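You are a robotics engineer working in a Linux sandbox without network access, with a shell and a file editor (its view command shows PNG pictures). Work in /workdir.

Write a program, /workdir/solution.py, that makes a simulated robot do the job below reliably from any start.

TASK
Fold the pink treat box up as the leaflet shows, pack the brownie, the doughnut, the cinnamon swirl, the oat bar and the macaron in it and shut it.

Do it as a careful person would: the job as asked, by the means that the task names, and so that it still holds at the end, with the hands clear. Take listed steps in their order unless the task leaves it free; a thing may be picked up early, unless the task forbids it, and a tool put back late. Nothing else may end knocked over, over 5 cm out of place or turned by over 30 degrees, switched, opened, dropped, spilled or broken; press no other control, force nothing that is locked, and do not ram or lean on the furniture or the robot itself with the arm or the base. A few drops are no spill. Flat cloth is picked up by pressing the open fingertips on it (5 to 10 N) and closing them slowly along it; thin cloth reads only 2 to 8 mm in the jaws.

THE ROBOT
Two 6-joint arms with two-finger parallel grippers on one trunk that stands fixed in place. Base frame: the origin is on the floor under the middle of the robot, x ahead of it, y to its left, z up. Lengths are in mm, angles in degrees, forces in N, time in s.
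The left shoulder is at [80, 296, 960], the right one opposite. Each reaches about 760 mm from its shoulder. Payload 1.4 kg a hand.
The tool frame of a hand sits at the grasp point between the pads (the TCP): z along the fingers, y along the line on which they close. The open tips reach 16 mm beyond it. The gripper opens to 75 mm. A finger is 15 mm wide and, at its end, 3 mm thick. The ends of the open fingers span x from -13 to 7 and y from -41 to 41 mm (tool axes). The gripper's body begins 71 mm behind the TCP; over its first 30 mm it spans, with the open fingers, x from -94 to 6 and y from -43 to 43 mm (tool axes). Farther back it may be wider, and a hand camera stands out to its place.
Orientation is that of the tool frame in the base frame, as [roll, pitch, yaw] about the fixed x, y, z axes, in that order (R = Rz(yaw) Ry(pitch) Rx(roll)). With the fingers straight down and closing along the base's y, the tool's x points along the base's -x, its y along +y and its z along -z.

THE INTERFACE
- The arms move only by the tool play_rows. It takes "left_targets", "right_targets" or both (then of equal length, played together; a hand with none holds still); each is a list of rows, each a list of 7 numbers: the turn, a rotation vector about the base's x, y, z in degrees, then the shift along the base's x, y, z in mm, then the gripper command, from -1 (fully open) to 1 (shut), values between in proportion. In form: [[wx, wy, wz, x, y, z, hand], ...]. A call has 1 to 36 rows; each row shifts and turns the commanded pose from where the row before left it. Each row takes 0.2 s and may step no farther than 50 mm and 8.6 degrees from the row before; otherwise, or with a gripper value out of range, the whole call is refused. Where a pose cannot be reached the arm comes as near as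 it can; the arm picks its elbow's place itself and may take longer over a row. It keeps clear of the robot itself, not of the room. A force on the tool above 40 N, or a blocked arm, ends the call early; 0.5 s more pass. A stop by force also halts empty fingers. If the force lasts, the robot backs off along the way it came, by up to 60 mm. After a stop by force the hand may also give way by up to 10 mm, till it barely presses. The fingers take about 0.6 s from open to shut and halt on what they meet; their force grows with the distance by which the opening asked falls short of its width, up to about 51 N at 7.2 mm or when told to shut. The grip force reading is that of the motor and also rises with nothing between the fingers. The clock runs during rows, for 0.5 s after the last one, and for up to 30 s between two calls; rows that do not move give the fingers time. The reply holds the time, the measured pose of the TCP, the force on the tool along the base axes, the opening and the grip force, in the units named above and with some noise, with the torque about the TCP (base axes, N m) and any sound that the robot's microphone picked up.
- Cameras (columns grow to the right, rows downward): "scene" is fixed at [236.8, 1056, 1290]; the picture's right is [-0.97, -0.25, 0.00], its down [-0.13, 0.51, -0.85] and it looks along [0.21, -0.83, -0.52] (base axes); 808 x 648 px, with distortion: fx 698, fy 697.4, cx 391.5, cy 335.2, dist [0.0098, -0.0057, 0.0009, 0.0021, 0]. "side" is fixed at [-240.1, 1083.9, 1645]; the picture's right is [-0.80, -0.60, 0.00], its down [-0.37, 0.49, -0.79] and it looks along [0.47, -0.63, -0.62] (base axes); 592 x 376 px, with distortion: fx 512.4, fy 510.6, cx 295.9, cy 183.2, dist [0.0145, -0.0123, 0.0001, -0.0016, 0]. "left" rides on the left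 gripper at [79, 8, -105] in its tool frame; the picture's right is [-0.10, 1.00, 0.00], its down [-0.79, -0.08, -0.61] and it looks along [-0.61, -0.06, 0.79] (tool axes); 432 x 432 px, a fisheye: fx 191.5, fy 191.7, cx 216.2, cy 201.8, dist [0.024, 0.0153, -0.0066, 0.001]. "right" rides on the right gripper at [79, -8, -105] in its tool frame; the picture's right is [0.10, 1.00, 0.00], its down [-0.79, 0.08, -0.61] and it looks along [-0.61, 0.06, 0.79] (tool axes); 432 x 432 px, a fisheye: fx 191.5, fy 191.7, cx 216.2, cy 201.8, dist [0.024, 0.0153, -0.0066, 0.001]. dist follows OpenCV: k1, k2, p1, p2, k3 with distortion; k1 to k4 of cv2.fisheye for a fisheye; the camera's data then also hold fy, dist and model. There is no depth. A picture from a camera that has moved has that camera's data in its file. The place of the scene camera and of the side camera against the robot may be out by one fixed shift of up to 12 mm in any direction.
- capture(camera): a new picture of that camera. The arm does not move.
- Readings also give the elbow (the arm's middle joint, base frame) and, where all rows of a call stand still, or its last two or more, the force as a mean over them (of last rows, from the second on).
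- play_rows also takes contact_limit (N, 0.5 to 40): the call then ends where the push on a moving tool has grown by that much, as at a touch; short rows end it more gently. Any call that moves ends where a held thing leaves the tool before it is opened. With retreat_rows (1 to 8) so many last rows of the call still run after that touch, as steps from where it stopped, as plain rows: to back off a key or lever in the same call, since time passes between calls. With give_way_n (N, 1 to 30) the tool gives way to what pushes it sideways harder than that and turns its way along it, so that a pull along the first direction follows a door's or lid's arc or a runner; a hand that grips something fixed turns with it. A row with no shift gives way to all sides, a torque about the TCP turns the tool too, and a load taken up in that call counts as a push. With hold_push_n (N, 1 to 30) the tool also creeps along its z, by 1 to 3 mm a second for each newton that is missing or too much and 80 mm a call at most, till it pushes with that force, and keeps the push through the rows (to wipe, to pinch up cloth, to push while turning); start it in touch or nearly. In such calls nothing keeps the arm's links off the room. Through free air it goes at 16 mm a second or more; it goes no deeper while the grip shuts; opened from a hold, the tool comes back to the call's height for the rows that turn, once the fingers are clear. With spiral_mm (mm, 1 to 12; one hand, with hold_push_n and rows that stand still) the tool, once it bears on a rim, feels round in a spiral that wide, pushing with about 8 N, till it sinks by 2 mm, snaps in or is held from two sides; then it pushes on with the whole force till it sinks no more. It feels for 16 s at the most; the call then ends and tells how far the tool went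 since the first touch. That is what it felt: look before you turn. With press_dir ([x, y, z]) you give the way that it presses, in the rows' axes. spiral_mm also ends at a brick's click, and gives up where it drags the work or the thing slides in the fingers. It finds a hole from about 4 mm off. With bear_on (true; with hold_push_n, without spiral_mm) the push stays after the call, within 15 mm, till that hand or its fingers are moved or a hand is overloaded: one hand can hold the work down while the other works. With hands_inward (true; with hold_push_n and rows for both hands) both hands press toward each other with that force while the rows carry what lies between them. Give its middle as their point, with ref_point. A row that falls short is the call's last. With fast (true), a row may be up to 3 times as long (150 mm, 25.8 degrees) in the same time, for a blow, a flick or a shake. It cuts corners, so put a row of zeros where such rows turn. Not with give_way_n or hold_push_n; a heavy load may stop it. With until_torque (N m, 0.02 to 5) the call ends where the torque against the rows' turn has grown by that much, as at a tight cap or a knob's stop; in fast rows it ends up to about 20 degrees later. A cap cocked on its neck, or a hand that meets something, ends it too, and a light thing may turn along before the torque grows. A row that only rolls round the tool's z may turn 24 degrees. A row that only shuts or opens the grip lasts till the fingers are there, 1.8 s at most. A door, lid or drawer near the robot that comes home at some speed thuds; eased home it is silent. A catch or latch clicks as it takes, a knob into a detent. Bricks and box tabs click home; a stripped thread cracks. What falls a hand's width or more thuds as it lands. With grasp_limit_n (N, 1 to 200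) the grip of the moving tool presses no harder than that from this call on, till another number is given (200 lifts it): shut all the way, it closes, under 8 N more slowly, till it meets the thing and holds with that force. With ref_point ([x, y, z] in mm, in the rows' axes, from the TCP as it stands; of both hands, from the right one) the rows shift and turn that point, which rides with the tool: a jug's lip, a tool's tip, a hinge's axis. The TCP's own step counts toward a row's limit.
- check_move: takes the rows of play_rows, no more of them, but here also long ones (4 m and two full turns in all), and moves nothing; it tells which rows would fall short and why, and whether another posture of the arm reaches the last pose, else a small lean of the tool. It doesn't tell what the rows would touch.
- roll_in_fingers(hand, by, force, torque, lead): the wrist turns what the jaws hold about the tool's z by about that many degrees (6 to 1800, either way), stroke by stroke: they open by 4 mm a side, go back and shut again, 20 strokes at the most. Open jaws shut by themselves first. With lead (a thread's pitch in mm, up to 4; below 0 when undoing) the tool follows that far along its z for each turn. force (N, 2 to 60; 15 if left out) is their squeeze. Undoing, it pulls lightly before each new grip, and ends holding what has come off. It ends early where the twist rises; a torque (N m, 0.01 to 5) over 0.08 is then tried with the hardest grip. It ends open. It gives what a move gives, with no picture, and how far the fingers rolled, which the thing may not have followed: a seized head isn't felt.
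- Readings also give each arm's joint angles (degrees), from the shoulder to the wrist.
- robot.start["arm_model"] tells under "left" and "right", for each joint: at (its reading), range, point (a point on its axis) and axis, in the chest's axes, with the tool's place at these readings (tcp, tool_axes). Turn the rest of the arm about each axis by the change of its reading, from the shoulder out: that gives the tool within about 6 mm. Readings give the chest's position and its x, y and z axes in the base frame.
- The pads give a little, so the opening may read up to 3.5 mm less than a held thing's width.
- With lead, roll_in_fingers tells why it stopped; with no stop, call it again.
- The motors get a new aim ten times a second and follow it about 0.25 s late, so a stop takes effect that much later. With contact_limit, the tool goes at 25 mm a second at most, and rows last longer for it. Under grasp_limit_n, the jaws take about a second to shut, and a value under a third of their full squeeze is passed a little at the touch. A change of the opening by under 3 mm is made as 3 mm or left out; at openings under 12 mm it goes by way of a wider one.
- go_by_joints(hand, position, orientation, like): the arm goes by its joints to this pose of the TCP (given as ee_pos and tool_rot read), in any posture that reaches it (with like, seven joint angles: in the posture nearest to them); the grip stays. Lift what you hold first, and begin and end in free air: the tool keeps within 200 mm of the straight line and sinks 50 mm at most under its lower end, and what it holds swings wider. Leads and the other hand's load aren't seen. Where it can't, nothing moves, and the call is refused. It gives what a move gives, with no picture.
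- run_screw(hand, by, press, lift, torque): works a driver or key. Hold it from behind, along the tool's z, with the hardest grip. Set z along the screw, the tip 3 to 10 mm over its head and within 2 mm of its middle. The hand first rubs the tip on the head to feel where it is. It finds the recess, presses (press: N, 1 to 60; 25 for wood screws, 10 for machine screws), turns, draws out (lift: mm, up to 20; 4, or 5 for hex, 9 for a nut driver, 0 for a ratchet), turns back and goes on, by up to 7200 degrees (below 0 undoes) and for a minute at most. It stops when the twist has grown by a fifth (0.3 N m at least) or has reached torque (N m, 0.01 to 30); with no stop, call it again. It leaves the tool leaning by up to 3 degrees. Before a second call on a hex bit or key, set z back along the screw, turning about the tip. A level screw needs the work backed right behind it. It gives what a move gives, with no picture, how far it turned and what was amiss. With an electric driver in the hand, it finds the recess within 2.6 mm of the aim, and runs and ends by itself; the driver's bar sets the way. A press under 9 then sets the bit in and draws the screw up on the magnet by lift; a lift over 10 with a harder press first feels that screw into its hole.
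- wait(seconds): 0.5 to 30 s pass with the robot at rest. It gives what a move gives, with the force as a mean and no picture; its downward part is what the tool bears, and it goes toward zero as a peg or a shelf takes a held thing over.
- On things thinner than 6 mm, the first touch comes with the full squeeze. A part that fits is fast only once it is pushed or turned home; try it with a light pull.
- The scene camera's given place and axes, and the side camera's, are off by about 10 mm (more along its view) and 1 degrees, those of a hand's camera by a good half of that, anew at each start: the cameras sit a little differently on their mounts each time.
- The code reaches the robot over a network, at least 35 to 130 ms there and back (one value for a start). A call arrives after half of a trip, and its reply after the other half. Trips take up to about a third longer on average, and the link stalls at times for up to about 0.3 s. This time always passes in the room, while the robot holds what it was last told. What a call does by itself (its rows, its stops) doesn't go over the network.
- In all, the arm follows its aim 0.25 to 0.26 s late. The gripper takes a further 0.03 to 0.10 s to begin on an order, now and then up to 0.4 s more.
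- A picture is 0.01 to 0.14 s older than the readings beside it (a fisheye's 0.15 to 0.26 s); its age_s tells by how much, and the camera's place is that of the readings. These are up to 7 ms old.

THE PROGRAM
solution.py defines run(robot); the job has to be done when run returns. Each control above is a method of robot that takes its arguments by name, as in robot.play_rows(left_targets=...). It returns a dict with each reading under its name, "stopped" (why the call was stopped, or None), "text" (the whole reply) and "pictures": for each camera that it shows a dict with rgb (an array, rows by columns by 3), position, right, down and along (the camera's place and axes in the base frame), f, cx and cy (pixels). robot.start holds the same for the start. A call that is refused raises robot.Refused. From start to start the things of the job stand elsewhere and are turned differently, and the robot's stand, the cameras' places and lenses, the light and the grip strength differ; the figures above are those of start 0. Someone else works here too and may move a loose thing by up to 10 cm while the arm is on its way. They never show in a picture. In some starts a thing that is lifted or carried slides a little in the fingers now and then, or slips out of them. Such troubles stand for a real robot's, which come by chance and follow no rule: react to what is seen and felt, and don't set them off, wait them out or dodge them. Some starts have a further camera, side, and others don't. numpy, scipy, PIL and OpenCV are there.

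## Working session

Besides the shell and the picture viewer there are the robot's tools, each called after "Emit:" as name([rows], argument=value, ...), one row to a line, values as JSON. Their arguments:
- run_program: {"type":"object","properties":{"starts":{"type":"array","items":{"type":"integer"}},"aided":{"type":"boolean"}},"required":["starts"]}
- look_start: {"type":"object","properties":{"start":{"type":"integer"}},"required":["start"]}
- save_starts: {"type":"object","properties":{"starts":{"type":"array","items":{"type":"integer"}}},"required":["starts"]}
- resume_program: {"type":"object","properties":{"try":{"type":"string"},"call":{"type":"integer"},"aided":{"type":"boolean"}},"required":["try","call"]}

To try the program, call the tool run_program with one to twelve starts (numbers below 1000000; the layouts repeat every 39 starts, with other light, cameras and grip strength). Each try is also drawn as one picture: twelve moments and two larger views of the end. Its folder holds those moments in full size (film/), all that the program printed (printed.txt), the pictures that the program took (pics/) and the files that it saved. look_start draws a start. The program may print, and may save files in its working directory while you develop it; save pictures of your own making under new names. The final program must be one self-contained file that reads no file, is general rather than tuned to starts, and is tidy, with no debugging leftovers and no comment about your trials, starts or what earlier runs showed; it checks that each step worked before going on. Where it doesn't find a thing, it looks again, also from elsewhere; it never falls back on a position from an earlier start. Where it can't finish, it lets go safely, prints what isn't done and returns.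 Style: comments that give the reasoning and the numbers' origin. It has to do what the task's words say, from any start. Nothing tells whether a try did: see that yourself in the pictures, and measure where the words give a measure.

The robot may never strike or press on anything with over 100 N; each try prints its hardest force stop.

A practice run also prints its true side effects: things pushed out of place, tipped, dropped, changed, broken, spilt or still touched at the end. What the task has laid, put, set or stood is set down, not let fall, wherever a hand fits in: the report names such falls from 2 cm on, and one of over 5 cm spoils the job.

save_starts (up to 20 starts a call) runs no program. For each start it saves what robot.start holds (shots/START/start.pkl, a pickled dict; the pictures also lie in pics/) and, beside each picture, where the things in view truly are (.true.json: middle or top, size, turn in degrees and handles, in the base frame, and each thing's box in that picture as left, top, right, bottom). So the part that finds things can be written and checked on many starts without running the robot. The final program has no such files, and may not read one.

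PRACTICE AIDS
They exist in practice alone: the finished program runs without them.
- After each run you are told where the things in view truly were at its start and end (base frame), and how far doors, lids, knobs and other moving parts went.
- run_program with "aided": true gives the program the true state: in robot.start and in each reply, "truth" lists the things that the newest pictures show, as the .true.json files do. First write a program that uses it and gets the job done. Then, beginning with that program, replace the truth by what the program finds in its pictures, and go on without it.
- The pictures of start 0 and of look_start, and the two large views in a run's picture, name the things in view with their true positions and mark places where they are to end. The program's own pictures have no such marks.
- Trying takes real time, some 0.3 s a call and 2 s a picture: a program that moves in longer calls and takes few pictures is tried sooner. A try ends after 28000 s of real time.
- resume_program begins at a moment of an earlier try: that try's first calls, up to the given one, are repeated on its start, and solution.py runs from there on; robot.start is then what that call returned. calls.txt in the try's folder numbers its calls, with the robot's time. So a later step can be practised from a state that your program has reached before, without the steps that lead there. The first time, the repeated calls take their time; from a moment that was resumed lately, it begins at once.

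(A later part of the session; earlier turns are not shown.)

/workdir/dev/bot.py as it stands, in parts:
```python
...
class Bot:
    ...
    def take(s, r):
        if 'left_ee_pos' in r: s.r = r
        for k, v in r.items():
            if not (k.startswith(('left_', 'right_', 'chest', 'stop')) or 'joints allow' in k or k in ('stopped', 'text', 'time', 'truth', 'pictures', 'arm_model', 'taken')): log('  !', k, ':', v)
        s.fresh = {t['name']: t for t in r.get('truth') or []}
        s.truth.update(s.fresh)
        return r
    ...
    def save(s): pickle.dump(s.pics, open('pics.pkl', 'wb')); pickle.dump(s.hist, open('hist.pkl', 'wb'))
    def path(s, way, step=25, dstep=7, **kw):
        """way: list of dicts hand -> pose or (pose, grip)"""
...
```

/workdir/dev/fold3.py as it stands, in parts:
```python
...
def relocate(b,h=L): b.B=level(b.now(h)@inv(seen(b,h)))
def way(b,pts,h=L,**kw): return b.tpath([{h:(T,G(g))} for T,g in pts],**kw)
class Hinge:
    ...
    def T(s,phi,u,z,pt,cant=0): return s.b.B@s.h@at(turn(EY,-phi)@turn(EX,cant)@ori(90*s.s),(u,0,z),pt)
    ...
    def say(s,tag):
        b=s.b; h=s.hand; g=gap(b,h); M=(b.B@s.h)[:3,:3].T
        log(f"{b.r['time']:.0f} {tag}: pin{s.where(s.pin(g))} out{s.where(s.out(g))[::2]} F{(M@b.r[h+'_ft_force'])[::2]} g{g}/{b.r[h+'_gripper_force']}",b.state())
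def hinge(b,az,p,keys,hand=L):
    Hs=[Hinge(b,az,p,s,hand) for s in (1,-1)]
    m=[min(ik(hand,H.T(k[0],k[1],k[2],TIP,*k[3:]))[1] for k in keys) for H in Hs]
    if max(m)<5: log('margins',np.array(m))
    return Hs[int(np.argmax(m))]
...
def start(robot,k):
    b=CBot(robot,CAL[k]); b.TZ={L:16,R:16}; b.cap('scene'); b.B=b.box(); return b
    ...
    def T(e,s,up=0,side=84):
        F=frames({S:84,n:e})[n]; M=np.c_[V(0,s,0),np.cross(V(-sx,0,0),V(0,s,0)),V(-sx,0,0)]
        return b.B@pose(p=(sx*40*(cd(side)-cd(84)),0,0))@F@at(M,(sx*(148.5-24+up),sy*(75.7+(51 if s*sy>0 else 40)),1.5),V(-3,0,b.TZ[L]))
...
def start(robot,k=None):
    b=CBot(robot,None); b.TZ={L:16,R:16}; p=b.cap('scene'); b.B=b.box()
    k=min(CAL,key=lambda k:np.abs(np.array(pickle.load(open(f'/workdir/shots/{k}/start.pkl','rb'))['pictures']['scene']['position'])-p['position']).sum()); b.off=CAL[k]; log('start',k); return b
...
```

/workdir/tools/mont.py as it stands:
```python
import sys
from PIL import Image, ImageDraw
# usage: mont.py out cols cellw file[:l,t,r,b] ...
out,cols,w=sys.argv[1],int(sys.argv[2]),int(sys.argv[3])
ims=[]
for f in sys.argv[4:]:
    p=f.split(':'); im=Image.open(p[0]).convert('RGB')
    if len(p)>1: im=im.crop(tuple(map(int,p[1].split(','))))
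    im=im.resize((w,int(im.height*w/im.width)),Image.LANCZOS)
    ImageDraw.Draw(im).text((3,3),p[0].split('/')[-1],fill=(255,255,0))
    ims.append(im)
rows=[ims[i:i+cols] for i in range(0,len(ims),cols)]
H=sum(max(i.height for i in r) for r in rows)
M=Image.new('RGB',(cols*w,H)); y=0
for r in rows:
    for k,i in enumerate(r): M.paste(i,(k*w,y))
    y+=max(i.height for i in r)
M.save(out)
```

```bash
cd /workdir && cat dev/bot.py dev/kin.py dev/model.py
```

```text
from kin import *
import pickle, time
LOG = open('log.txt', 'w')
def log(*a): print(*a, file=LOG, flush=True)
SHORT = {'front wall':'FW','wall top':'WT','inner wall':'IW','left front ear':'LFE','right front ear':'RFE','left back ear':'LBE','right back ear':'RBE','left side':'LS','right side':'RS','back wall':'BW','lid':'LID','lid flap':'FL','left lid wing':'LW','right lid wing':'RW'}
class Bot:
    def __init__(s, robot):
        s.robot = robot; s.truth = {}; s.pics = []; s.hist = []; s.take(robot.start)
        s.cmd = {h: s.meas(h) for h in MOUNT}
        s.grip = {h: 1 - 2 * min(75, s.r[h + '_finger_gap']) / 75 for h in MOUNT}
    def take(s, r):
        if 'left_ee_pos' in r: s.r = r
        for k, v in r.items():
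            if not (k.startswith(('left_', 'right_', 'chest', 'stop')) or 'joints allow' in k or k in ('stopped', 'text', 'time', 'truth', 'pictures', 'arm_model', 'taken')): log('  !', k, ':', v)
        s.fresh = {t['name']: t for t in r.get('truth') or []}
        s.truth.update(s.fresh)
        return r
    def meas(s, h): return pose(Rot.from_euler('xyz', s.r[h + '_tool_rot'], degrees=True).as_matrix(), s.r[h + '_ee_pos'])
    def box(s):
        b = s.truth['pink treat box']; return pose(turn(EZ, b['yaw']), V(b['centre'][0], b['centre'][1], 740))
    def state(s):
        b = s.fresh.get('pink treat box')
        o = 'box %d,%d,%d,%d,t%d ' % (*b['centre'], b['yaw'], b['tilt']) if b else ''
        return o + ' '.join(f"{v}={s.fresh['pink treat box '+k]['now']:.0f}" for k, v in SHORT.items() if 'pink treat box ' + k in s.fresh and abs(s.fresh['pink treat box '+k]['now'])>.4)
    def rep(s, tag, hands='lr'):
        o = f"{s.r['time']:.1f} {tag}: "
        for h in MOUNT:
            if h[0] in hands:
                m = s.meas(h)
                o += f"{h[0]} p{m[:3,3]} e{m[:3,3]-s.cmd[h][:3,3]} r{rotvec(m[:3,:3]@s.cmd[h][:3,:3].T)} F{np.array(s.r[h+'_ft_force'])} g{s.r[h+'_finger_gap']} | "
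        log(o + s.state(), s.r['stopped'] or '', *[f'{k[:22]}:{str(v)[-75:]}' for k, v in s.r.items() if 'sound' in k or 'heard' in k])
    def cap(s, cam, tag=''):
        r = s.take(s.robot.capture(camera=cam)); p = dict(r['pictures'][cam])
        p.update(cam=cam, tag=tag, truth=dict(s.truth), fresh=list(s.fresh), meas={h: s.meas(h) for h in MOUNT}, cmd=dict(s.cmd), r={k: v for k, v in s.r.items() if k not in ('pictures', 'truth')})
        s.pics.append(p); return p
    def save(s): pickle.dump(s.pics, open('pics.pkl', 'wb')); pickle.dump(s.hist, open('hist.pkl', 'wb'))
    def path(s, way, step=25, dstep=7, **kw):
        """way: list of dicts hand -> pose or (pose, grip)"""
        hands = sorted({h for w in way for h in w}); rows = {h: [] for h in hands}
        for w in way:
            d = {}
            for h in hands:
                t = w.get(h, s.cmd[h])
                if isinstance(t, tuple): t, s.grip[h] = t
                d[h] = t
            gap = lambda h: np.r_[rotvec(d[h][:3, :3] @ s.cmd[h][:3, :3].T), d[h][:3, 3] - s.cmd[h][:3, 3]]
            n = max(1, *[int(np.ceil(max(np.linalg.norm(gap(h)[:3]) / dstep, np.linalg.norm(gap(h)[3:]) / step))) for h in hands])
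            for h in hands:
                for k in range(n, 0, -1):
                    x = np.round(gap(h) / k, 1)
                    s.cmd[h] = pose(Rot.from_rotvec(np.radians(x[:3])).as_matrix() @ s.cmd[h][:3, :3], s.cmd[h][:3, 3] + x[3:])
                    rows[h].append(list(map(float, np.r_[x, s.grip[h]])))
        for i in range(0, len(rows[hands[0]]), 36):
            r = s.take(s.robot.play_rows(**{h + '_targets': rows[h][i:i + 36] for h in hands}, **kw))
            s.hist.append(({h: s.meas(h) for h in MOUNT}, dict(s.cmd), {k: v for k, v in r.items() if 'ft_' in k}))
            if r['stopped'] or any(' hand ' in k for k in r):
                log('STOP', (r['stopped'] or '')[:80])
                for h in hands: s.cmd[h] = s.meas(h)
                if getattr(s,'strict',0): log(s.state()); s.cap('scene'); s.save(); raise SystemExit
                break
        return r
    def go(s, h, T, grip=None, **kw): return s.path([{h: T if grip is None else (T, grip)}], **kw)
    def shift(s, h, d, grip=None, **kw): return s.go(h, pose(p=d) @ s.cmd[h], grip, **kw)

CAL = {3: {'left': V(-0.08,-0.44,0.43,-2.14,-1.3,1.99,-5.95,3.64,0.47,0.32,1.69,-0.89,0.22,-0.08,-0.04), 'right': V(-0.74,0.37,0.27,-0.33,-0.84,1.29,-8.47,6.68,-0.67,6.39,-3.74,-7.4,-0.18,0.31,0.44)},
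 1: {'left': V(-0.26, -0.25, 0.41, -0.11, 1.04, -0.95, -0.53, -0.1, 0.51, 5.07, -1.57, -4.12, 0.1, -0.09, -0.05), 'right': V(0.9, -0.57, 0.94, -0.1, -1.55, 2.3, 4.01, -1.81, 4.27, 8.63, -5.97, 6.35, -0.63, -0.01, 0.16)},
 21: {'left': V(-.55,-.73,.26,-3.01,2.8,1.04,-13.4,-5.3,-3), 'right': V(.06,.54,.15,.09,-1.21,-3.74,0,3.1,1.3)}}
CAL[1]={'left':V(-0.29, -0.16, 0.25, 0.0, 1.06, -0.98, -0.48, -0.03, 0.41, 5.33, -1.4, -4.26, 0.05, -0.11, -0.08),'right':V(0.9, -0.6, 0.63, -0.38, -1.52, 2.24, 3.49, -4.17, -3.51, 6.82, -5.03, -0.53, 0.03, 0.0, 0.17)}
CAL[4]={'left':V(-0.45, -0.1, -0.22, -1.3, 1.3, -1.71, -7.56, 0.64, -0.12, -1.03, -3.6, 0.42, 0.06, 0.11, 0.11),'right':V(-0.78, 1.54, -1.43, 2.51, -0.25, -2.42, 3.69, -0.45, -2.16, -7.26, -1.07, -1.26, -0.22, -0.33, -0.27)}
CAL[33]={'left':V(-0.17, -0.33, 0.2, 0.72, -0.9, 1.57, 3.13, 2.09, -1.7, 0.66, -3.6, -2.79, -0.41, -0.39, -0.11),'right':V(-1.2, 1.34, -0.68, 1.27, 1.47, -1.76, 5.58, -1.87, -3.85, -3.11, 6.03, -6.93, 1.12, 0.17, -0.03)}
TIP = V(0, 0, 16)
def at(R, p, tip=TIP): return pose(R, np.asarray(p, float) - R @ tip)
class CBot(Bot):
    """works in true poses"""
    def __init__(s, robot, off):
        Bot.__init__(s, robot); s.off = off
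    def true(s, h, T): return pose(p=s.off[h][6:9]) @ fk(h, ik(h, T)[0] + s.off[h][:6])[0]
    def now(s, h): return s.true(h, s.meas(h))
    def aim(s, h): return s.true(h, s.cmd[h])
    def raw(s, h, T):
        q, m = ik(h, pose(p=-s.off[h][6:9]) @ T)
        if m < 0: log('UNREACH', h, q, m)
        return fk(h, q - s.off[h][:6])[0]
    def tpath(s, way, **kw):
        return s.path([{h: ((s.raw(h, t[0]), t[1]) if isinstance(t, tuple) else s.raw(h, t)) for h, t in w.items()} for w in way], **kw)
    def to(s, h, *Ts, grip=None, **kw): return s.tpath([{h: T if grip is None else (T, grip)} for T in Ts], **kw)
    def by(s, h, d, **kw): return s.to(h, pose(p=d) @ s.aim(h), **kw)
    def say(s, tag, h, B, tip=TIP):
        R = B[:3, :3].T
        log(f"{tag}: aim{app(inv(B)@s.aim(h),tip)} is{app(inv(B)@s.now(h),tip)} F{R@np.array(s.r.get(h+'_mean force',s.r[h+'_ft_force']))} g{s.r[h+'_finger_gap']}/{s.r[h+'_gripper_force']}N", s.state(), s.r['stopped'] or '', *[f'{k[:22]}:{str(v)[-75:]}' for k, v in s.r.items() if 'sound' in k or 'heard' in k])

def G(mm): return float(np.clip(1 - 2 * mm / 75, -1, 1))
import numpy as np
from scipy.spatial.transform import Rotation as Rot
np.set_printoptions(precision=1, suppress=True, linewidth=200)
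V = lambda *a: np.array(a, float)
EX, EY, EZ = np.eye(3)
MOUNT = {'left': V(60, 300, 960), 'right': V(60, -300, 960)}
LO = V(-148, -88, 2, -88, -88, -118); HI = V(148, 118, 175, 88, 88, 118)
def unit(v): return v / np.linalg.norm(v)
def turn(axis, deg): return Rot.from_rotvec(unit(np.asarray(axis, float)) * np.radians(deg)).as_matrix()
def pose(R=np.eye(3), p=(0, 0, 0)):
    T = np.eye(4); T[:3, :3] = R; T[:3, 3] = p; return T
def inv(T): return pose(T[:3, :3].T, -T[:3, :3].T @ T[:3, 3])
def app(T, p): return np.asarray(p, float) @ T[:3, :3].T + T[:3, 3]
def rotvec(R): return np.degrees(Rot.from_matrix(R).as_rotvec())
def ik(hand, T):
    x, z = T[:3, 0], T[:3, 2]
    w = T[:3, 3] - 166.3 * z - 44 * x - MOUNT[hand]
    az = np.arctan2(w[1], w[0])
    r = V(np.cos(az), np.sin(az), 0); n = V(-r[1], r[0], 0)
    side = np.arcsin(np.clip(z @ n, -1, 1))
    e3 = np.arctan2(z @ r, -z[2]) - np.pi / 2
    u, v = w @ r - 20 - 74 * np.cos(e3), w[2] - 74 * np.sin(e3)
    d = np.hypot(u, v)
    c = (d * d - 264 ** 2 - 252.2 ** 2) / (2 * 264 * 252.2)
    bend = np.arccos(np.clip(c, -1, 1))
    e1 = np.arctan2(v, u) + np.arctan2(252.2 * np.sin(bend), 264 + 252.2 * np.cos(bend))
    x0 = np.sin(e3) * r - np.cos(e3) * EZ
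    roll = np.arctan2(np.cross(x0, x) @ z, x0 @ x)
    q2 = 90 - np.degrees(e1); q3 = np.degrees(bend) + 13.76
    q = V(np.degrees(az), q2, q3, 90 - np.degrees(e3) - q2 - q3, np.degrees(side), np.degrees(roll))
    margin = min((q - LO).min(), (HI - q).min(), (516.2 - d) / 2)
    return q, margin
def fk(hand, q):
    az = np.radians(q[0]); r = V(np.cos(az), np.sin(az), 0); n = V(-r[1], r[0], 0)
    dirn = lambda e: np.cos(np.radians(e)) * r + np.sin(np.radians(e)) * EZ
    s = MOUNT[hand] + 20 * r
    el = s + 264 * dirn(90 - q[1]); j4 = el + 252.2 * dirn(103.76 - q[1] - q[2])
    e3 = 90 - q[1] - q[2] - q[3]; w = j4 + 74 * dirn(e3)
    z = np.cos(np.radians(q[4])) * dirn(e3) + np.sin(np.radians(q[4])) * n
    x = turn(z, q[5]) @ dirn(e3 - 90)
    return pose(np.c_[x, np.cross(z, x), z], w + 166.3 * z + 44 * x), [s, el, j4, w]
def canon(hand, j):
    j = np.array(j); s = -1 if hand == 'left' else 1
    return V(s * j[0], j[1], j[3], j[4], s * (90 - j[5]), s * j[6])
DOWN = np.diag([-1., 1, -1])
def ori(yaw=0, lean=0, toward=0):
    """fingers down, turned by yaw, then the fingers' direction leaned toward the azimuth `toward`"""
    t = np.radians(toward)
    return turn(V(np.sin(t), -np.cos(t), 0), lean) @ turn(EZ, yaw) @ DOWN
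def jac(hand, q, point=(0, 0, 0)):
    """per degree of each joint: shift (mm) of a tool point and turn (deg)"""
    T = fk(hand, q)[0]; Ts = [fk(hand, q + .01 * e)[0] for e in np.eye(6)]
    return np.array([np.r_[app(U, point) - app(T, point), rotvec(U[:3, :3] @ T[:3, :3].T)] for U in Ts]).T * 100
from cam import *
from scipy.ndimage import map_coordinates, gaussian_filter1d
def mirror(poly): return [(-x, y) for x, y in poly[::-1]]
def flip(poly): return [(x, -y) for x, y in poly[::-1]]
def sym(half): return half + mirror(half)
SIDE = [(96.5, -75.7), (150, -75.7), (150, 75.7), (96.5, 75.7)]
EAR = [(99.5, 75.7), (148.5, 75.7), (148.5, 117.5), (139, 136), (99.5, 136)]
WING = [(92, 138), (103.5, 141), (114.6, 150.5), (125.8, 166.5), (137, 189), (137, 256.5), (92, 272.3)]
# name: parent, hinge point, hinge axis, outline (ccw)
PANELS = {
 'B': (None, None, None, sym([(96.5, -79), (96.5, 79)])),
 'RS': ('B', (96.5, 0), -EY, SIDE), 'LS': ('B', (-96.5, 0), EY, mirror(SIDE)),
 'RBE': ('RS', (0, 75.7), EX, EAR), 'LBE': ('LS', (0, 75.7), EX, mirror(EAR)),
 'RFE': ('RS', (0, -75.7), -EX, flip(EAR)), 'LFE': ('LS', (0, -75.7), -EX, flip(mirror(EAR))),
 'FW': ('B', (0, -79), -EX, sym([(98, -132.3), (98, -79)])),
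 'WT': ('FW', (0, -132.3), -EX, sym([(93, -139), (93, -132.3)])),
 'IW': ('WT', (0, -139), -EX, sym([(36, -190.5), (38, -193), (68, -193), (70, -190.5), (90.5, -190.5), (93, -139)])),
 'BW': ('B', (0, 79), EX, sym([(96.5, 79), (96.5, 132.2)])),
 'LID': ('BW', (0, 132.2), EX, sym([(92, 132.2), (92, 280)])),
 'RW': ('LID', (92, 0), -EY, WING), 'LW': ('LID', (-92, 0), EY, mirror(WING)),
 'FL': ('LID', (0, 280), EX, sym([(87, 280), (75, 324)])),
}
SLOT = [(35, -74.5), (35, -70.3), (71, -70.3), (71, -74.5)]
def frames(ang):
    F = {'B': np.eye(4)}
    for n, (par, h, ax, _) in PANELS.items():
        if par:
            R = turn(ax, ang.get(n, 0)); c = V(*h, 1.5)
            F[n] = F[par] @ pose(R, c - R @ c)
    return F
def samples(step=4.):
    out = {}
    for n, (_, _, _, poly) in PANELS.items():
        P, N = [], []
        for pl in [poly] + ([SLOT, mirror(SLOT)] if n == 'B' else []):
            pl = np.array(pl, float)
            for a, b in zip(pl, np.roll(pl, -1, 0)):
                L = np.linalg.norm(b - a); k = int(round(L / step))
                for t in (np.arange(k) + .5) / max(k, 1):
                    P.append(a + t * (b - a)); N.append(V(b[1] - a[1], a[0] - b[0]) / L)
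        out[n] = (np.c_[P, np.full(len(P), 1.5)], np.c_[N, np.zeros(len(P))])
    return out
SAMPLES = samples()
def inside(poly, x, y, grow=0):
    pl = np.array(poly, float); pl = pl[np.sort(cv2.convexHull(pl.astype(np.float32), returnPoints=False)[:, 0])]
    e = np.roll(pl, -1, 0) - pl; e /= np.linalg.norm(e, axis=1, keepdims=True)
    return ((x[:, None] - pl[:, 0]) * e[:, 1] - (y[:, None] - pl[:, 1]) * e[:, 0] < grow).all(1)
def hits(F, eye, P, own):
    """distance from the eye, along the rays to P, of the first other panel"""
    best = np.full(len(P), np.inf); D = P - eye; D /= np.linalg.norm(D, axis=1, keepdims=True)
    for i, n in enumerate(PANELS):
        Ti = inv(F[n]); e = app(Ti, eye); d = D @ Ti[:3, :3].T
        t = ((3 if e[2] > 1.5 else 0) - e[2]) / np.where(np.abs(d[:, 2]) < 1e-9, 1e-9, d[:, 2])
        ok = (t > 0) & (own != i) & inside(PANELS[n][3], e[0] + t * d[:, 0], e[1] + t * d[:, 1])
        best = np.where(ok, np.minimum(best, t), best)
    return best
def visible_edges(ang, eye):
    """own panel index, point and outward normal in flat coordinates, and whether card lies behind"""
    F = frames(ang); own, P, N, W, Wn = [], [], [], [], []
    for i, n in enumerate(PANELS):
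        p, nr = SAMPLES[n]; e = app(inv(F[n]), eye)
        p = p + V(0, 0, 1.5 if e[2] > 1.5 else -1.5)
        ok = np.abs(e[2] - 1.5) > .12 * np.linalg.norm(p - e, axis=1)
        p, nr = p[ok], nr[ok]
        own.append(np.full(len(p), i)); P.append(p); N.append(nr); W.append(app(F[n], p)); Wn.append(nr @ F[n][:3, :3].T)
    own, P, N, W, Wn = map(np.concatenate, (own, P, N, W, Wn))
    dist = np.linalg.norm(W - eye, axis=1)
    seen = hits(F, eye, W - 1.5 * Wn, own) > dist - 2
    behind = hits(F, eye, W + 1.2 * Wn, own) - dist
    return own[seen], P[seen], N[seen], behind[seen]
def place(ang, own, P):
    F = frames(ang); M = np.array([F[n] for n in PANELS])[own]
    return np.einsum('nij,nj->ni', M[:, :3, :3], P) + M[:, :3, 3]
def pinkness(p):
    if 'pink' not in p:
        im = cv2.GaussianBlur(p['rgb'].astype(np.float32), (0, 0), .7) + 2
        u, v, l = np.log(im[..., 0] / im[..., 1]), np.log(im[..., 2] / im[..., 1]), im[..., 0]
        m = (u > .25) & (u < .65) & (np.abs(v) < .18) & (l > 90)
        u0, v0, l0 = (np.median(a[m]) for a in (u, v, l)) if m.sum() > 50 else (.42, 0, 160)
        sg = lambda x: 1 / (1 + np.exp(np.clip(-x, -30, 30)))
        p['pink'] = (sg((u - u0 + .2) / .04) * sg((u0 + .38 - u) / .06) * sg((v - v0 + .2) / .04) * sg((np.log(l / l0) + .85) / .1)).astype(np.float32)
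        p['soft'] = im / l0
    return p['pink']
def sample(im, uv): return cv2.remap(im, uv[..., 0].astype(np.float32), uv[..., 1].astype(np.float32), cv2.INTER_LINEAR)
def usable(p):
    if 'ok' not in p:
        h, w = p['rgb'].shape[:2]; m = np.zeros((h, w), np.float32); m[4:-4, 4:-4] = 1
        if p['model'] == 'fisheye':
            y, x = np.mgrid[:h, :w]; m[np.hypot(x - p['cx'], y - p['cy']) > 217] = 0
            g = p['r'][p['cam'] + '_finger_gap'] / 2; CT = inv(cam_pose(p)) @ p['meas'][p['cam']]
            k = np.zeros((h, w), np.uint8)
            for s in (-1, 1):
                pts = [(7, s * g, 16), (7, s * (g + 4), 16), (7, s * g, -60), (7, s * (g + 24), -50), (7, s * (g + 24), -70),(-90,s*g,-70)]
                cv2.fillConvexPoly(k, cv2.convexHull(project(p, app(CT, pts)).astype(np.int32)), 1)
            k[290:, 120:340] = 1
            m[cv2.dilate(k, np.ones((19, 19))) > 0] = 0
        p['ok'] = m
    return p['ok']
def match(p, CB, ang, reach):
    own, P, N, behind = visible_edges(ang, inv(CB)[:3, 3])
    k = np.isinf(behind); own, P, N = own[k], P[k], N[k]
    f = lambda Q: project(p, app(CB, place(ang, own, Q)))
    uv = f(P); t = f(P + np.cross(EZ, N) * .5) - uv; n = np.c_[t[:, 1], -t[:, 0]]
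    n *= (np.sign(((f(P + N * .5) - uv) * n).sum(1)) / (np.linalg.norm(n, axis=1) + 1e-9))[:, None]
    k = (sample(usable(p), uv[None])[0] > .99) & (app(CB, place(ang, own, P))[:, 2] > 5)
    own, P, uv, n = own[k], P[k], uv[k], n[k]
    if len(P) == 0: return own, P, uv, n, np.zeros(0)
    s = np.arange(-reach - 3, reach + 3.01, .5); line = uv[:, None] + s[None, :, None] * n[:, None]
    pk = sample(pinkness(p), line); col = sample(p['soft'], line)
    col = np.concatenate([col * .5, 1.5 * (col[..., :1] - col[..., 1:2])], -1)
    g = np.linalg.norm(col[:, 7:-5] - col[:, 5:-7], axis=2); s = s[6:-6]
    drop = np.clip(np.minimum(pk[:, :-12], pk[:, 2:-10]) - np.minimum(pk[:, 9:-3], pk[:, 11:-1]), 0, 1)
    j = (np.sqrt(g) * drop * np.exp(-.5 * (s / reach) ** 2)).argmax(1); r = np.arange(len(j)); good = drop[r, j]
    for _ in range(3):
        j = np.clip(j, 1, len(s) - 2); j = j + np.stack([g[r, j - 1], g[r, j], g[r, j + 1]]).argmax(0) - 1
    j = np.clip(j, 1, len(s) - 2); a, b, c = g[r, j - 1], g[r, j], g[r, j + 1]
    off = s[j] + .5 * np.clip(.5 * (a - c) / np.minimum(a - 2 * b + c, -1e-6), -1, 1)
    return own, P, uv + off[:, None] * n, n, (good > .3) * 1.
def twist(x): return pose(Rot.from_rotvec(np.radians(x[:3])).as_matrix(), x[3:6])
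def fit_camera(p, CB, ang, reaches=(25, 18, 12, 8, 5, 3, 3)):
    x = np.zeros(6); sig = V(4, 4, 4, 15, 15, 15)
    for reach in reaches:
        own, P, tg, n, w0 = match(p, twist(x) @ CB, ang, reach); W = app(CB, place(ang, own, P))
        res = lambda x: ((project(p, app(twist(x), W)) - tg) * n).sum(1)
        for it in range(5):
            r = res(x); J = np.stack([(res(x + 1e-2 * e) - r) / 1e-2 for e in np.eye(6)], 1)
            sc = max(.5, reach / (2 + it)); w = w0 / (1 + (r / sc) ** 2) ** 2 / sc ** 2
            x = x - np.linalg.solve(J.T @ (J * w[:, None]) + np.diag(sig ** -2.), J.T @ (w * r) + x / sig ** 2)
    r = res(x)
    return twist(x) @ CB, (own, P, tg, n, w0, r)
def draw(p, CB, ang, z=2, m=None):
    im = cv2.resize(p['rgb'], None, fx=z, fy=z, interpolation=cv2.INTER_CUBIC)
    own, P, N, behind = visible_edges(ang, inv(CB)[:3, 3]); W = app(CB, place(ang, own, P))
    for (u, v), b, w in zip(project(p, W), behind, W):
        if w[2] > 0 and abs(u) < 3000 and abs(v) < 3000: cv2.circle(im, (int(((u + .5) * z - .5) * 16), int(((v + .5) * z - .5) * 16)), 14, (0, 0, 255) if np.isinf(b) else (0, 255, 255), -1, cv2.LINE_AA, 4)
    return im
```

```bash
cd /workdir && tail -5 runs/061_start33/calls.txt; tail -25 runs/061_start33/log.txt; cat dev/calib.py dev/cam.py; cat tools/last.sh; ls runs/061_start33 runs/061_start33/*/ | head -50
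```

```text
153 329.1 s capture
154 331.1 s play_rows
155 332.5 s play_rows
156 334.4 s play_rows
157 334.4 s capture
start 33
310 down 46: pin[-56.2   1.3  37.7] out[-1.  37.2] F[ 2.1 11. ] g54.2/21.9 box 395,301,742,-1,t0 FW=90 WT=-4 IW=102 LFE=90 RFE=90 LBE=84 LS=79 RS=80
312 down 41: pin[-55.6   1.3  34.4] out[-1.3 33.8] F[ 2.5 11.9] g53.3/21.9 box 395,302,742,-1,t0 FW=90 WT=-4 IW=106 LFE=90 RFE=90 LBE=84 LS=80 RS=80
315 down 36: pin[-54.8   1.5  28.2] out[-1.5 27.7] F[ 3.1 10. ] g52.3/18.9 box 396,302,742,-1,t0 FW=90 WT=-1 IW=110 LFE=90 RFE=90 LBE=84 LS=81 RS=81 BW=-1
316 down 30: pin[-52.7   1.6  22.4] out[-1.3 22. ] F[ 3.1 10.6] g50.4/19.4 box 396,302,742,-1,t1 FW=90 WT=3 IW=112 LFE=90 RFE=90 LBE=84 LS=82 RS=82 BW=-1
318 down 24: pin[-49.8   1.5  15.6] out[-1.6 15.1] F[ 2.6 11.2] g47.2/20.7 box 396,302,742,-1,t1 FW=90 WT=8 IW=116 LFE=90 RFE=90 LBE=84 LS=83 RS=83 BW=-1
320 down 18: pin[-46.4   1.8  10.4] out[-1.7  9.9] F[1.8 9.9] g43.7/19.4 box 396,302,743,-1,t1 FW=90 WT=12 IW=119 LFE=90 RFE=90 LBE=84 LS=84 RS=84 BW=-1
323 down 14: pin[-43.3   3.2   5.1] out[-3.4  4.6] F[4.1 7.8] g38.9/19.8 box 397,304,744,-1,t2 FW=90 WT=18 IW=122 LFE=90 RFE=90 LBE=84 LS=85 RS=85 BW=-2
324 shut 32: pin[-42.6   7.3   6.7] out[-5.7  5.4] F[-0.4  0.1] g35.9/30.9 box 402,309,750,-1,t5 FW=90 WT=18 IW=126 LFE=90 RFE=90 LBE=84 LS=86 RS=86 BW=-2
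326 shut 24: pin[-38.2   8.1   6.7] out[-2.1  5.4] F[-1.2 -0.1] g35.1/51.9 box 403,305,750,-1,t5 FW=90 WT=16 IW=128 LFE=90 RFE=90 LBE=84 LS=86 RS=86 BW=-2
328 shut 17: pin[-34.7   8.7   6.9] out[1.4 5.7] F[-0.6  0.4] g35.1/50.7 box 403,301,751,-1,t5 FW=90 WT=15 IW=129 LFE=90 RFE=90 LBE=84 LS=86 RS=86 BW=-2
329 shut 10: pin[-30.6   9.3   7. ] out[5.2 5.8] F[-0.5 -0.3] g34.9/50.2 box 404,297,751,-1,t5 FW=90 WT=14 IW=130 LFE=90 RFE=90 LBE=84 LS=86 RS=86 BW=-2
331 cant -13 [-0.  0.  0.]: pin[-18.6   7.6   9. ] out[-5.   8.5] F[-0.2 -0.2] g12.6/12.9 box 406,305,746,-1,t2 FW=91 WT=51 IW=124 LFE=90 RFE=90 LBE=84 LS=87 RS=87 BW=-2
332 cant -16 [-0. -0.  0.]: pin[-18.6   8.7   8.2] out[-6.3  7.7] F[-1.2  0.4] g11.3/6.1 box 408,307,744,-1,t1 FW=90 WT=55 IW=122 LFE=90 RFE=90 LBE=84 LS=88 RS=88 BW=-1
STOP stopped in row 4 (left hand): the held thing left the tool; the commanded pose i
box 408,307,744,-1,t1 FW=90 WT=56 IW=121 LFE=90 RFE=90 LBE=84 LS=88 RS=88
from model import *
from bot import *
from scipy.optimize import least_squares
def solve_cal(h, pics):
    D=[]
    for p in pics:
        B=true_box(p); CB,m=fit_camera(p,inv(cam_pose(p))@B,{})
        D.append((ik(h,p['meas'][h])[0],B@inv(CB),inv(p['meas'][h])@cam_pose(p)))
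    def res(x):
        o=[]
        for q,C,M in D:
            Cp=pose(p=x[6:9])@fk(h,q+x[:6])[0]@pose(p=x[9:12])@M@twist(np.r_[x[12:15],0,0,0])
            o+=[*(rotvec(C[:3,:3]@Cp[:3,:3].T)/.3),*(C[:3,3]-Cp[:3,3])]
        return np.r_[o,x/V(1,1,1,3,3,3,8,8,8,5,5,5,.5,.5,.5)]
    r=least_squares(res,np.zeros(15),loss='soft_l1')
    return r.x, r.fun[:-15].reshape(-1,6), np.sqrt(np.diag(np.linalg.inv(r.jac.T@r.jac)))
def mount(b,p):
    h=p['cam']; x=b.off[h]
    return pose(p=x[9:12])@inv(p['meas'][h])@cam_pose(p)@twist(np.r_[x[12:15],0,0,0])
def angles(b): return {v:b.truth['pink treat box '+k]['now'] for k,v in SHORT.items() if 'pink treat box '+k in b.truth}
def seen(b,h='left'):
    """tool pose in the blank's frame, from the hand camera"""
    p=b.cap(h); M=mount(b,p)
    CB,m=fit_camera(p,inv(b.now(h)@M)@b.box(),angles(b),(8,5,3,3))
    return inv(M@CB)
def level(T,z=740): return pose(turn(EZ,np.degrees(np.arctan2(T[1,0],T[0,0]))),V(T[0,3],T[1,3],z))
def calibrate(robot,both=True):
    b=Bot(robot); C=pose(p=b.box()[:3,3])
    for yaw,lean,tw,p in [(0,0,0,(-20,30,150)),(80,0,0,(0,-40,110)),(80,30,0,(40,40,80)),(0,30,90,(0,120,80)),(0,30,-90,(0,-50,80)),(-80,25,180,(-20,60,90)),(-90,25,0,(60,80,80)),(-90,0,0,(0,20,50))]:
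        b.go('left',C@at(ori(yaw,lean,tw),p),step=40); b.take(robot.wait(seconds=.5)); b.cap('left')
    if not both:
        c,e,s=solve_cal('left',b.pics); log('CAL',c.round(2).tolist(),np.abs(e).max(0)); b.__class__=CBot; b.off={'left':c,'right':np.zeros(15)}; return b
    b.go('left',at(ori(0),(330,420,950)),step=40); home=b.cmd['right']
    for yaw,lean,tw,p in [(50,0,0,(-40,-230,130)),(110,0,0,(0,-220,110)),(60,25,60,(0,-120,110)),(100,25,0,(30,-190,90)),(10,25,130,(-70,-130,90)),(60,35,60,(-40,-40,40))]:
        b.go('right',C@at(ori(yaw,lean,tw),p),step=40); b.take(robot.wait(seconds=.5)); b.cap('right')
    b.go('right',home,step=40); cal={}
    for h in MOUNT:
        cal[h],e,s=solve_cal(h,[p for p in b.pics if p['cam']==h]); log(h,cal[h].round(2).tolist(),np.abs(e).max(0))
    b.__class__=CBot; b.off=cal
    return b
from kin import *
import cv2
def cam_pose(p):
    R = np.c_[p['right'], p['down'], p['along']]
    u, _, vt = np.linalg.svd(R)
    return pose(u @ vt, p['position'])
def project(p, P):
    """camera-frame points -> pixels"""
    P = np.asarray(P, float); x, y, z = P[..., 0], P[..., 1], P[..., 2]; k = p['dist']
    if p['model'] == 'fisheye':
        r = np.hypot(x, y) + 1e-9; t = np.arctan2(r, z); t2 = t * t
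        s = t * (1 + t2 * (k[0] + t2 * (k[1] + t2 * (k[2] + t2 * k[3])))) / r
        a, b = x * s, y * s
    else:
        z = np.maximum(z, 1); x, y = x / z, y / z; r2 = np.minimum(x * x + y * y, 2)
        s = 1 + r2 * (k[0] + r2 * (k[1] + r2 * k[4]))
        a = x * s + 2 * k[2] * x * y + k[3] * (r2 + 2 * x * x); b = y * s + k[2] * (r2 + 2 * y * y) + 2 * k[3] * x * y
    return np.stack([p['cx'] + p['f'] * a, p['cy'] + p['fy'] * b], -1)
def rays(p, uv):
    uv = np.asarray(uv, float).reshape(-1, 1, 2); K = np.array([[p['f'], 0, p['cx']], [0, p['fy'], p['cy']], [0, 0, 1]])
    n = (cv2.fisheye.undistortPoints if p['model'] == 'fisheye' else cv2.undistortPoints)(uv, K, np.asarray(p['dist'], float))[:, 0]
    d = np.c_[n, np.ones(len(n))]; return d / np.linalg.norm(d, axis=1, keepdims=True)
def rectify(p, CB, x0, x1, y0, y1, z, s=1.):
    """CB: frame -> camera. picture: x to the right, y up"""
    X, Y = np.meshgrid(np.arange(x0, x1, 1 / s), np.arange(y1, y0, -1 / s))
    uv = project(p, app(CB, np.stack([X, Y, X * 0 + z], -1))).astype(np.float32)
    return cv2.remap(p['rgb'], uv[..., 0], uv[..., 1], cv2.INTER_CUBIC)
def true_box(p):
    b = p['truth']['pink treat box']; return pose(turn(EZ, b['yaw']), V(b['centre'][0], b['centre'][1], 740))
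def save(f, im): cv2.imwrite(f, np.ascontiguousarray(im[..., ::-1]) if im.ndim == 3 else im)
#!/bin/bash
# print log of last run; montage of the last N pictures matching filter: last.sh N width filter
cd /workdir; d=$(ls -d runs/* | tail -1); cut -c1-220 $d/log.txt | uniq -w 8; tail -5 $d/printed.txt; n=${1:-1}; python3 tools/mont.py out/a.png $(( n>4 ? 4 : n )) ${2:-640} $(ls $d/pics/*${3:-scene}*.png | tail -$n)
runs/061_start33:
calls.txt
film
film.png
hist.pkl
log.txt
pics
pics.pkl
printed.txt
solution.py

runs/061_start33/film/:
00_306s.png
01_306s.png
02_308s.png
03_308s.png
04_324s.png
05_324s.png
06_329s.png
07_329s.png
08_334s.png
09_334s.png
10_334s.png
11_334s.png

runs/061_start33/pics/:
180_scene.json
180_scene.png
181_left.json
181_left.png
194_scene.json
194_scene.png
198_scene.json
198_scene.png
```

View /workdir/start0/pics/000_scene.png

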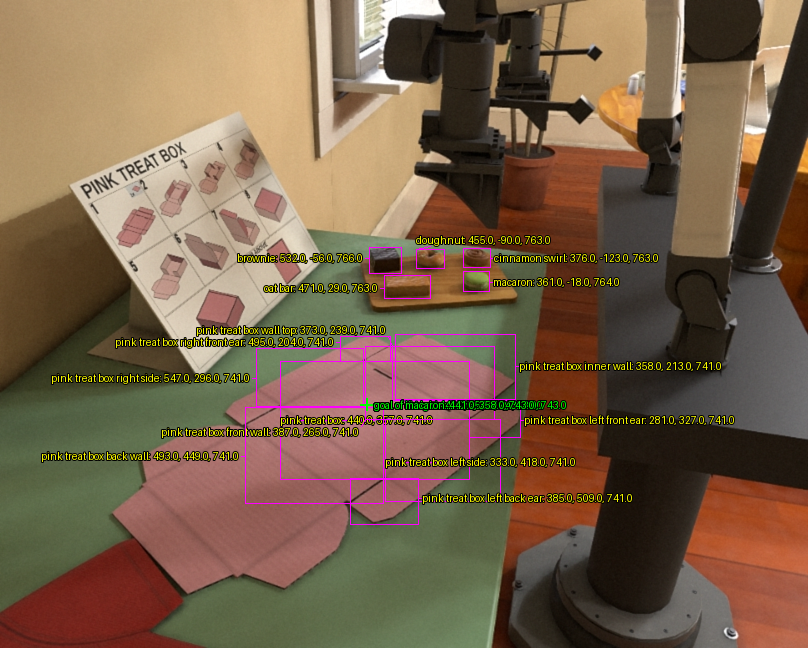

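```bash
cd /workdir && cat > solution.py <<'E'
import sys; sys.path.insert(0,'/workdir/dev')
from fold3 import *
def run(robot):
    b=start(robot); relocate(b)
    H=hinge(b,-90,(-53,-79),[(0,0,100),(0,0,15,-25)]); H.say('now')
    for c,z in ((-16,12),(-18,9),(-19,7),(-20,5),(-21,3),(-22,1),(-23,-1),(-24,-3),(-25,-5),(-26,-7),(-27,-9)):
        way(b,[(H.T(0,-3,z,TIP,c),11)]*4,step=6,dstep=4); H.say(f'cant {c} {np.array(b.r["left_ft_torque"]).round(2).tolist()}')
        if b.r['left_ft_force'][2]>28: break
    b.cap('scene'); b.take(b.robot.wait(seconds=3)); H.say('held')
    way(b,[(H.T(0,-3,15,TIP,-10),11)]+[(H.T(0,-3,15,TIP,-10),20)]*3); H.say('open'); b.cap('scene'); b.save()
E
```

```text
(no output)
```

Emit:
resume_program(try="061_start33", call=157, aided=true)

```text
start 33: the program ran to its end; ended at 359 s after 17 calls; force stops 4, the hardest at 47 N; side effects: treat box front is still touched; treat box inner is still touched; picture: runs/062_start33/film.png
truly, at the start (base frame, mm): pink treat box middle [400.0, 278.0, 741.0], turned 7.0 degrees; brownie middle [222.0, -67.0, 766.0], turned -76.0 degrees; pink treat box inside top [400.0, 280.0, 743.0], turned 7.0 degrees; doughnut middle [305.0, -51.0, 763.0], turned -80.0 degrees; cinnamon swirl middle [389.0, -36.0, 763.0], turned -40.0 degrees; oat bar middle [263.0, -164.0, 763.0], turned 7.0 degrees; macaron middle [381.0, -142.0, 764.0], turned -80.0 degrees; pink treat box left front ear middle [292.0, 158.0, 741.0], turned to -0.0 degrees (shut 90.0, open 0.0); pink treat box wall top middle [418.0, 143.0, 741.0], turned to -0.0 degrees (shut 90.0, open 0.0); pink treat box front wall middle [414.0, 173.0, 741.0], turned to -0.0 degrees (shut 90.0, open 0.0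); pink treat box inner wall middle [421.0, 114.0, 741.0], turned to -0.0 degrees (shut 90.0, open 0.0); pink treat box left side middle [278.0, 262.0, 741.0], turned to 0.0 degrees (shut 90.0, open 0.0); serving board middle [313.0, -106.0, 746.0], turned -80.0 degrees; pink treat box right front ear middle [536.0, 189.0, 741.0], turned to -0.0 degrees (shut 90.0, open 0.0); pink treat box left back ear middle [265.0, 366.0, 741.0], turned to 0.0 degrees (shut 90.0, open 0.0); pink treat box back wall middle [387.0, 383.0, 741.0], turned to -0.0 degrees (shut 90.0, open 0.0)
truly, at the end (base frame, mm): pink treat box middle [414.0, 306.0, 742.0], turned 0.0 degrees; brownie middle [222.0, -67.0, 766.0], turned -76.0 degrees; pink treat box inside top [414.0, 307.0, 743.0], turned 0.0 degrees; doughnut middle [305.0, -51.0, 763.0], turned -80.0 degrees; cinnamon swirl middle [389.0, -36.0, 763.0], turned -40.0 degrees; oat bar middle [263.0, -164.0, 763.0], turned 7.0 degrees; macaron middle [381.0, -142.0, 764.0], turned -80.0 degrees; pink treat box left front ear middle [345.0, 230.0, 769.0], turned to 89.6 degrees (shut 90.0, open 0.0); pink treat box front wall middle [414.0, 227.0, 768.0], turned to 89.7 degrees (shut 90.0, open 0.0); pink treat box inner wall middle [414.0, 237.0, 773.0], turned to 114.0 degrees (shut 90.0, open 0.0); pink treat box wall top middle [414.0, 229.0, 797.0], turned to 54.1 degrees (shut 90.0, open 0.0); pink treat box left side middle [316.0, 306.0, 768.0], turned to 87.6 degrees (shut 90.0, open 0.0); pink treat box right front ear middle [482.0, 230.0, 769.0], turned to 89.6 degrees (shut 90.0, open 0.0); pink treat box left back ear middle [346.0, 385.0, 769.0], turned to 84.2 degrees (shut 90.0, open 0.0); pink treat box right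 side middle [512.0, 305.0, 768.0], turned to 87.6 degrees (shut 90.0, open 0.0); pink treat box back wall middle [414.0, 412.0, 741.0], turned to -0.0 degrees (shut 90.0, open 0.0)
truly, parts that move: pink treat box left front ear turns from 90 (shut) to 0 (open) degrees: -0 at the start, -0 to 90 on the way, 89.6 at the end; pink treat box wall top turns from 90 (shut) to 0 (open) degrees: -0 at the start, -3.7 to 69.3 on the way, 54.1 at the end; pink treat box front wall turns from 90 (shut) to 0 (open) degrees: -0 at the start, -0 to 90.6 on the way, 89.7 at the end; pink treat box inner wall turns from 90 (shut) to 0 (open) degrees: -0 at the start, -0 to 130 on the way, 114 at the end; pink treat box left side turns from 90 (shut) to 0 (open) degrees: 0 at the start, 0 to 88.3 on the way, 87.6 at the end; pink treat box right front ear turns from 90 (shut) to 0 (open) degrees: -0 at the start, -0 to 90 on the way, 89.6 at the end; pink treat box left back ear turns from 90 (shut) to 0 (open) degrees: 0 at the start, 0 to 84.2 on the way, 84.2 at the end; pink treat box back wall turns from 90 (shut) to 0 (open) degrees: -0 at the start, -2.5 to 0.6 on the way, -0 at the end
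```

```bash
cd /workdir && tools/last.sh 2 800; cat $(ls -d runs/* | tail -1)/log.txt | cut -c1-220
```

```text
start 33
334 now: pin[-9.7 -5.7  9.2] out[2.3 8.7] F[0.2 1.7] g11.1/4.4 box 408,307,744,-1,t1 FW=90 WT=56 IW=121 LFE=90 RFE=90 LBE=84 LS=88 RS=88
336 cant -16 [0.04, -0.04, -0.02]: pin[-10.    1.1  11. ] out[ 1.9 10.9] F[-0.2  1. ] g10.9/3.7 box 414,308,745,-1,t1 FW=90 WT=57 IW=121 LFE=90 RFE=90 LBE=84 LS=88 RS=88 BW=1
338 cant -18 [0.06, -1.1, 0.0]: pin[-10.1   1.9  11.9] out[ 1.8 11.8] F[0.3 8.5] g10.9/2.9 box 415,308,746,-1,t3 FW=90 WT=57 IW=120 LFE=90 RFE=90 LBE=84 LS=88 RS=88
339 cant -19 [0.04, -1.45, -0.1]: pin[-9.9 -0.7 12.8] out[ 1.8 12.8] F[1.3 9.5] g10.7/2.2 box 416,308,742,-1,t0 FW=90 WT=58 IW=120 LFE=90 RFE=90 LBE=84 LS=88 RS=88
340 cant -20 [-0.02, -2.18, 0.01]: pin[-9.8 -1.9 14.8] out[ 1.7 14.7] F[ 0.5 19. ] g10.5/1.1 box 416,308,742,-1,t0 FW=90 WT=59 IW=119 LFE=90 RFE=90 LBE=84 LS=88 RS=88
342 cant -21 [-0.01, -2.62, 0.0]: pin[-9.9 -2.8 16. ] out[ 1.6 15.9] F[-0.1 24. ] g10.5/1.0 box 416,308,742,-1,t0 FW=90 WT=69 IW=109 LFE=90 RFE=90 LBE=84 LS=88 RS=88
STOP stopped in row 4 (left hand): the arm was blocked (hand on something outside); t
344 cant -22 [0.03, -0.9, -0.14]: pin[-10.1  -4.1  21.8] out[ 1.4 21.6] F[0.7 9.8] g10.5/1.2 box 416,309,742,-1,t0 FW=90 WT=68 IW=109 LFE=90 RFE=90 LBE=84 LS=88 RS=88
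STOP stopped in row 7 (left hand): the arm was blocked (hand on something outside); t
346 cant -23 [0.0, -1.36, -0.13]: pin[-10.2  -5.6  23.5] out[ 1.3 23.3] F[ 0.4 13.5] g10.5/1.7 box 416,309,741,-1,t0 FW=90 WT=69 IW=109 LFE=90 RFE=90 LBE=84 LS=88 RS=88
STOP stopped in row 6 (left hand): the force on the tool passed its limit at 43 N (th
348 cant -24 [0.03, -1.69, -0.12]: pin[-10.6  -7.4  27.2] out[ 0.9 26.9] F[ 0.9 15.8] g10.5/0.6 box 416,309,741,-1,t0 FW=90 WT=68 IW=109 LFE=90 RFE=90 LBE=84 LS=88 RS=88
STOP stopped in row 6 (left hand): the force on the tool passed its limit at 46 N (th
350 cant -25 [0.03, -1.68, -0.12]: pin[-11.   -9.3  30.4] out[ 0.5 30.1] F[-0.1 15.9] g10.5/1.1 box 415,309,742,-1,t0 FW=90 WT=68 IW=109 LFE=90 RFE=90 LBE=84 LS=88 RS=88
STOP stopped in row 7 (left hand): the force on the tool passed its limit at 46 N (th
351 cant -26 [0.0, -1.65, -0.16]: pin[-11.9 -11.9  34.3] out[-0.4 34. ] F[ 0.4 16.6] g10.5/0.9 box 413,310,741,-1,t0 FW=90 WT=67 IW=109 LFE=90 RFE=90 LBE=84 LS=88 RS=88
STOP stopped in row 7 (left hand): the force on the tool passed its limit at 47 N (th
353 cant -27 [-0.03, -1.69, -0.14]: pin[-12.8 -14.9  38.1] out[-1.3 37.6] F[ 0.7 17.6] g10.5/1.7 box 411,311,741,-2,t0 FW=90 WT=68 IW=108 LFE=90 RFE=90 LBE=84 LS=88 RS=88
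357 held: pin[-12.8 -14.8  38.1] out[-1.3 37.6] F[ 0.6 15.8] g10.5/1.2 box 411,311,741,-2,t0 FW=90 WT=68 IW=108 LFE=90 RFE=90 LBE=84 LS=88 RS=88
359 open: pin[-13.8  -4.5   7. ] out[6.9 7.1] F[-0.8 -0.3] g19.7/0.7 box 414,306,742,0,t0 FW=90 WT=54 IW=114 LFE=90 RFE=90 LBE=84 LS=88 RS=88
start 33
334 now: pin[-9.7 -5.7  9.2] out[2.3 8.7] F[0.2 1.7] g11.1/4.4 box 408,307,744,-1,t1 FW=90 WT=56 IW=121 LFE=90 RFE=90 LBE=84 LS=88 RS=88
336 cant -16 [0.04, -0.04, -0.02]: pin[-10.    1.1  11. ] out[ 1.9 10.9] F[-0.2  1. ] g10.9/3.7 box 414,308,745,-1,t1 FW=90 WT=57 IW=121 LFE=90 RFE=90 LBE=84 LS=88 RS=88 BW=1
338 cant -18 [0.06, -1.1, 0.0]: pin[-10.1   1.9  11.9] out[ 1.8 11.8] F[0.3 8.5] g10.9/2.9 box 415,308,746,-1,t3 FW=90 WT=57 IW=120 LFE=90 RFE=90 LBE=84 LS=88 RS=88
339 cant -19 [0.04, -1.45, -0.1]: pin[-9.9 -0.7 12.8] out[ 1.8 12.8] F[1.3 9.5] g10.7/2.2 box 416,308,742,-1,t0 FW=90 WT=58 IW=120 LFE=90 RFE=90 LBE=84 LS=88 RS=88
340 cant -20 [-0.02, -2.18, 0.01]: pin[-9.8 -1.9 14.8] out[ 1.7 14.7] F[ 0.5 19. ] g10.5/1.1 box 416,308,742,-1,t0 FW=90 WT=59 IW=119 LFE=90 RFE=90 LBE=84 LS=88 RS=88
342 cant -21 [-0.01, -2.62, 0.0]: pin[-9.9 -2.8 16. ] out[ 1.6 15.9] F[-0.1 24. ] g10.5/1.0 box 416,308,742,-1,t0 FW=90 WT=69 IW=109 LFE=90 RFE=90 LBE=84 LS=88 RS=88
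STOP stopped in row 4 (left hand): the arm was blocked (hand on something outside); t
344 cant -22 [0.03, -0.9, -0.14]: pin[-10.1  -4.1  21.8] out[ 1.4 21.6] F[0.7 9.8] g10.5/1.2 box 416,309,742,-1,t0 FW=90 WT=68 IW=109 LFE=90 RFE=90 LBE=84 LS=88 RS=88
STOP stopped in row 7 (left hand): the arm was blocked (hand on something outside); t
346 cant -23 [0.0, -1.36, -0.13]: pin[-10.2  -5.6  23.5] out[ 1.3 23.3] F[ 0.4 13.5] g10.5/1.7 box 416,309,741,-1,t0 FW=90 WT=69 IW=109 LFE=90 RFE=90 LBE=84 LS=88 RS=88
STOP stopped in row 6 (left hand): the force on the tool passed its limit at 43 N (th
348 cant -24 [0.03, -1.69, -0.12]: pin[-10.6  -7.4  27.2] out[ 0.9 26.9] F[ 0.9 15.8] g10.5/0.6 box 416,309,741,-1,t0 FW=90 WT=68 IW=109 LFE=90 RFE=90 LBE=84 LS=88 RS=88
STOP stopped in row 6 (left hand): the force on the tool passed its limit at 46 N (th
350 cant -25 [0.03, -1.68, -0.12]: pin[-11.   -9.3  30.4] out[ 0.5 30.1] F[-0.1 15.9] g10.5/1.1 box 415,309,742,-1,t0 FW=90 WT=68 IW=109 LFE=90 RFE=90 LBE=84 LS=88 RS=88
STOP stopped in row 7 (left hand): the force on the tool passed its limit at 46 N (th
351 cant -26 [0.0, -1.65, -0.16]: pin[-11.9 -11.9  34.3] out[-0.4 34. ] F[ 0.4 16.6] g10.5/0.9 box 413,310,741,-1,t0 FW=90 WT=67 IW=109 LFE=90 RFE=90 LBE=84 LS=88 RS=88
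STOP stopped in row 7 (left hand): the force on the tool passed its limit at 47 N (th
353 cant -27 [-0.03, -1.69, -0.14]: pin[-12.8 -14.9  38.1] out[-1.3 37.6] F[ 0.7 17.6] g10.5/1.7 box 411,311,741,-2,t0 FW=90 WT=68 IW=108 LFE=90 RFE=90 LBE=84 LS=88 RS=88
357 held: pin[-12.8 -14.8  38.1] out[-1.3 37.6] F[ 0.6 15.8] g10.5/1.2 box 411,311,741,-2,t0 FW=90 WT=68 IW=108 LFE=90 RFE=90 LBE=84 LS=88 RS=88
359 open: pin[-13.8  -4.5   7. ] out[6.9 7.1] F[-0.8 -0.3] g19.7/0.7 box 414,306,742,0,t0 FW=90 WT=54 IW=114 LFE=90 RFE=90 LBE=84 LS=88 RS=88
```

```bash
cd /workdir
cat > solution.py <<'E'
import sys; sys.path.insert(0,'/workdir/dev')
from fold3 import *
def run(robot):
    b=start(robot); relocate(b)
    H=hinge(b,-90,(-53,-79),[(0,0,100),(0,0,15,-25)]); H.say('now')
    for c,z in ((-16,12),(-18,9),(-19,7),(-20,5),(-21,3)):
        way(b,[(H.T(0,-3,z,TIP,c),11)]*4,step=6,dstep=4); H.say(f'cant {c} {np.array(b.r["left_ft_torque"]).round(2).tolist()}')
    for n in (6,12,20,35):
        way(b,[(H.T(0,-3,z,TIP,c),0)]*8,step=6,dstep=4,grasp_limit_n=n); H.say(f'squeeze {n}')
    b.cap('scene'); b.take(b.robot.wait(seconds=3)); H.say('held')
    way(b,[(H.T(0,-3,z,TIP,c),14)]*6); H.say('loose')
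    way(b,[(H.T(0,-3,15,TIP,-10),14)]+[(H.T(0,-3,15,TIP,-10),20)]*3); H.say('open'); b.cap('scene'); b.save()
E
```

```text
(no output)
```

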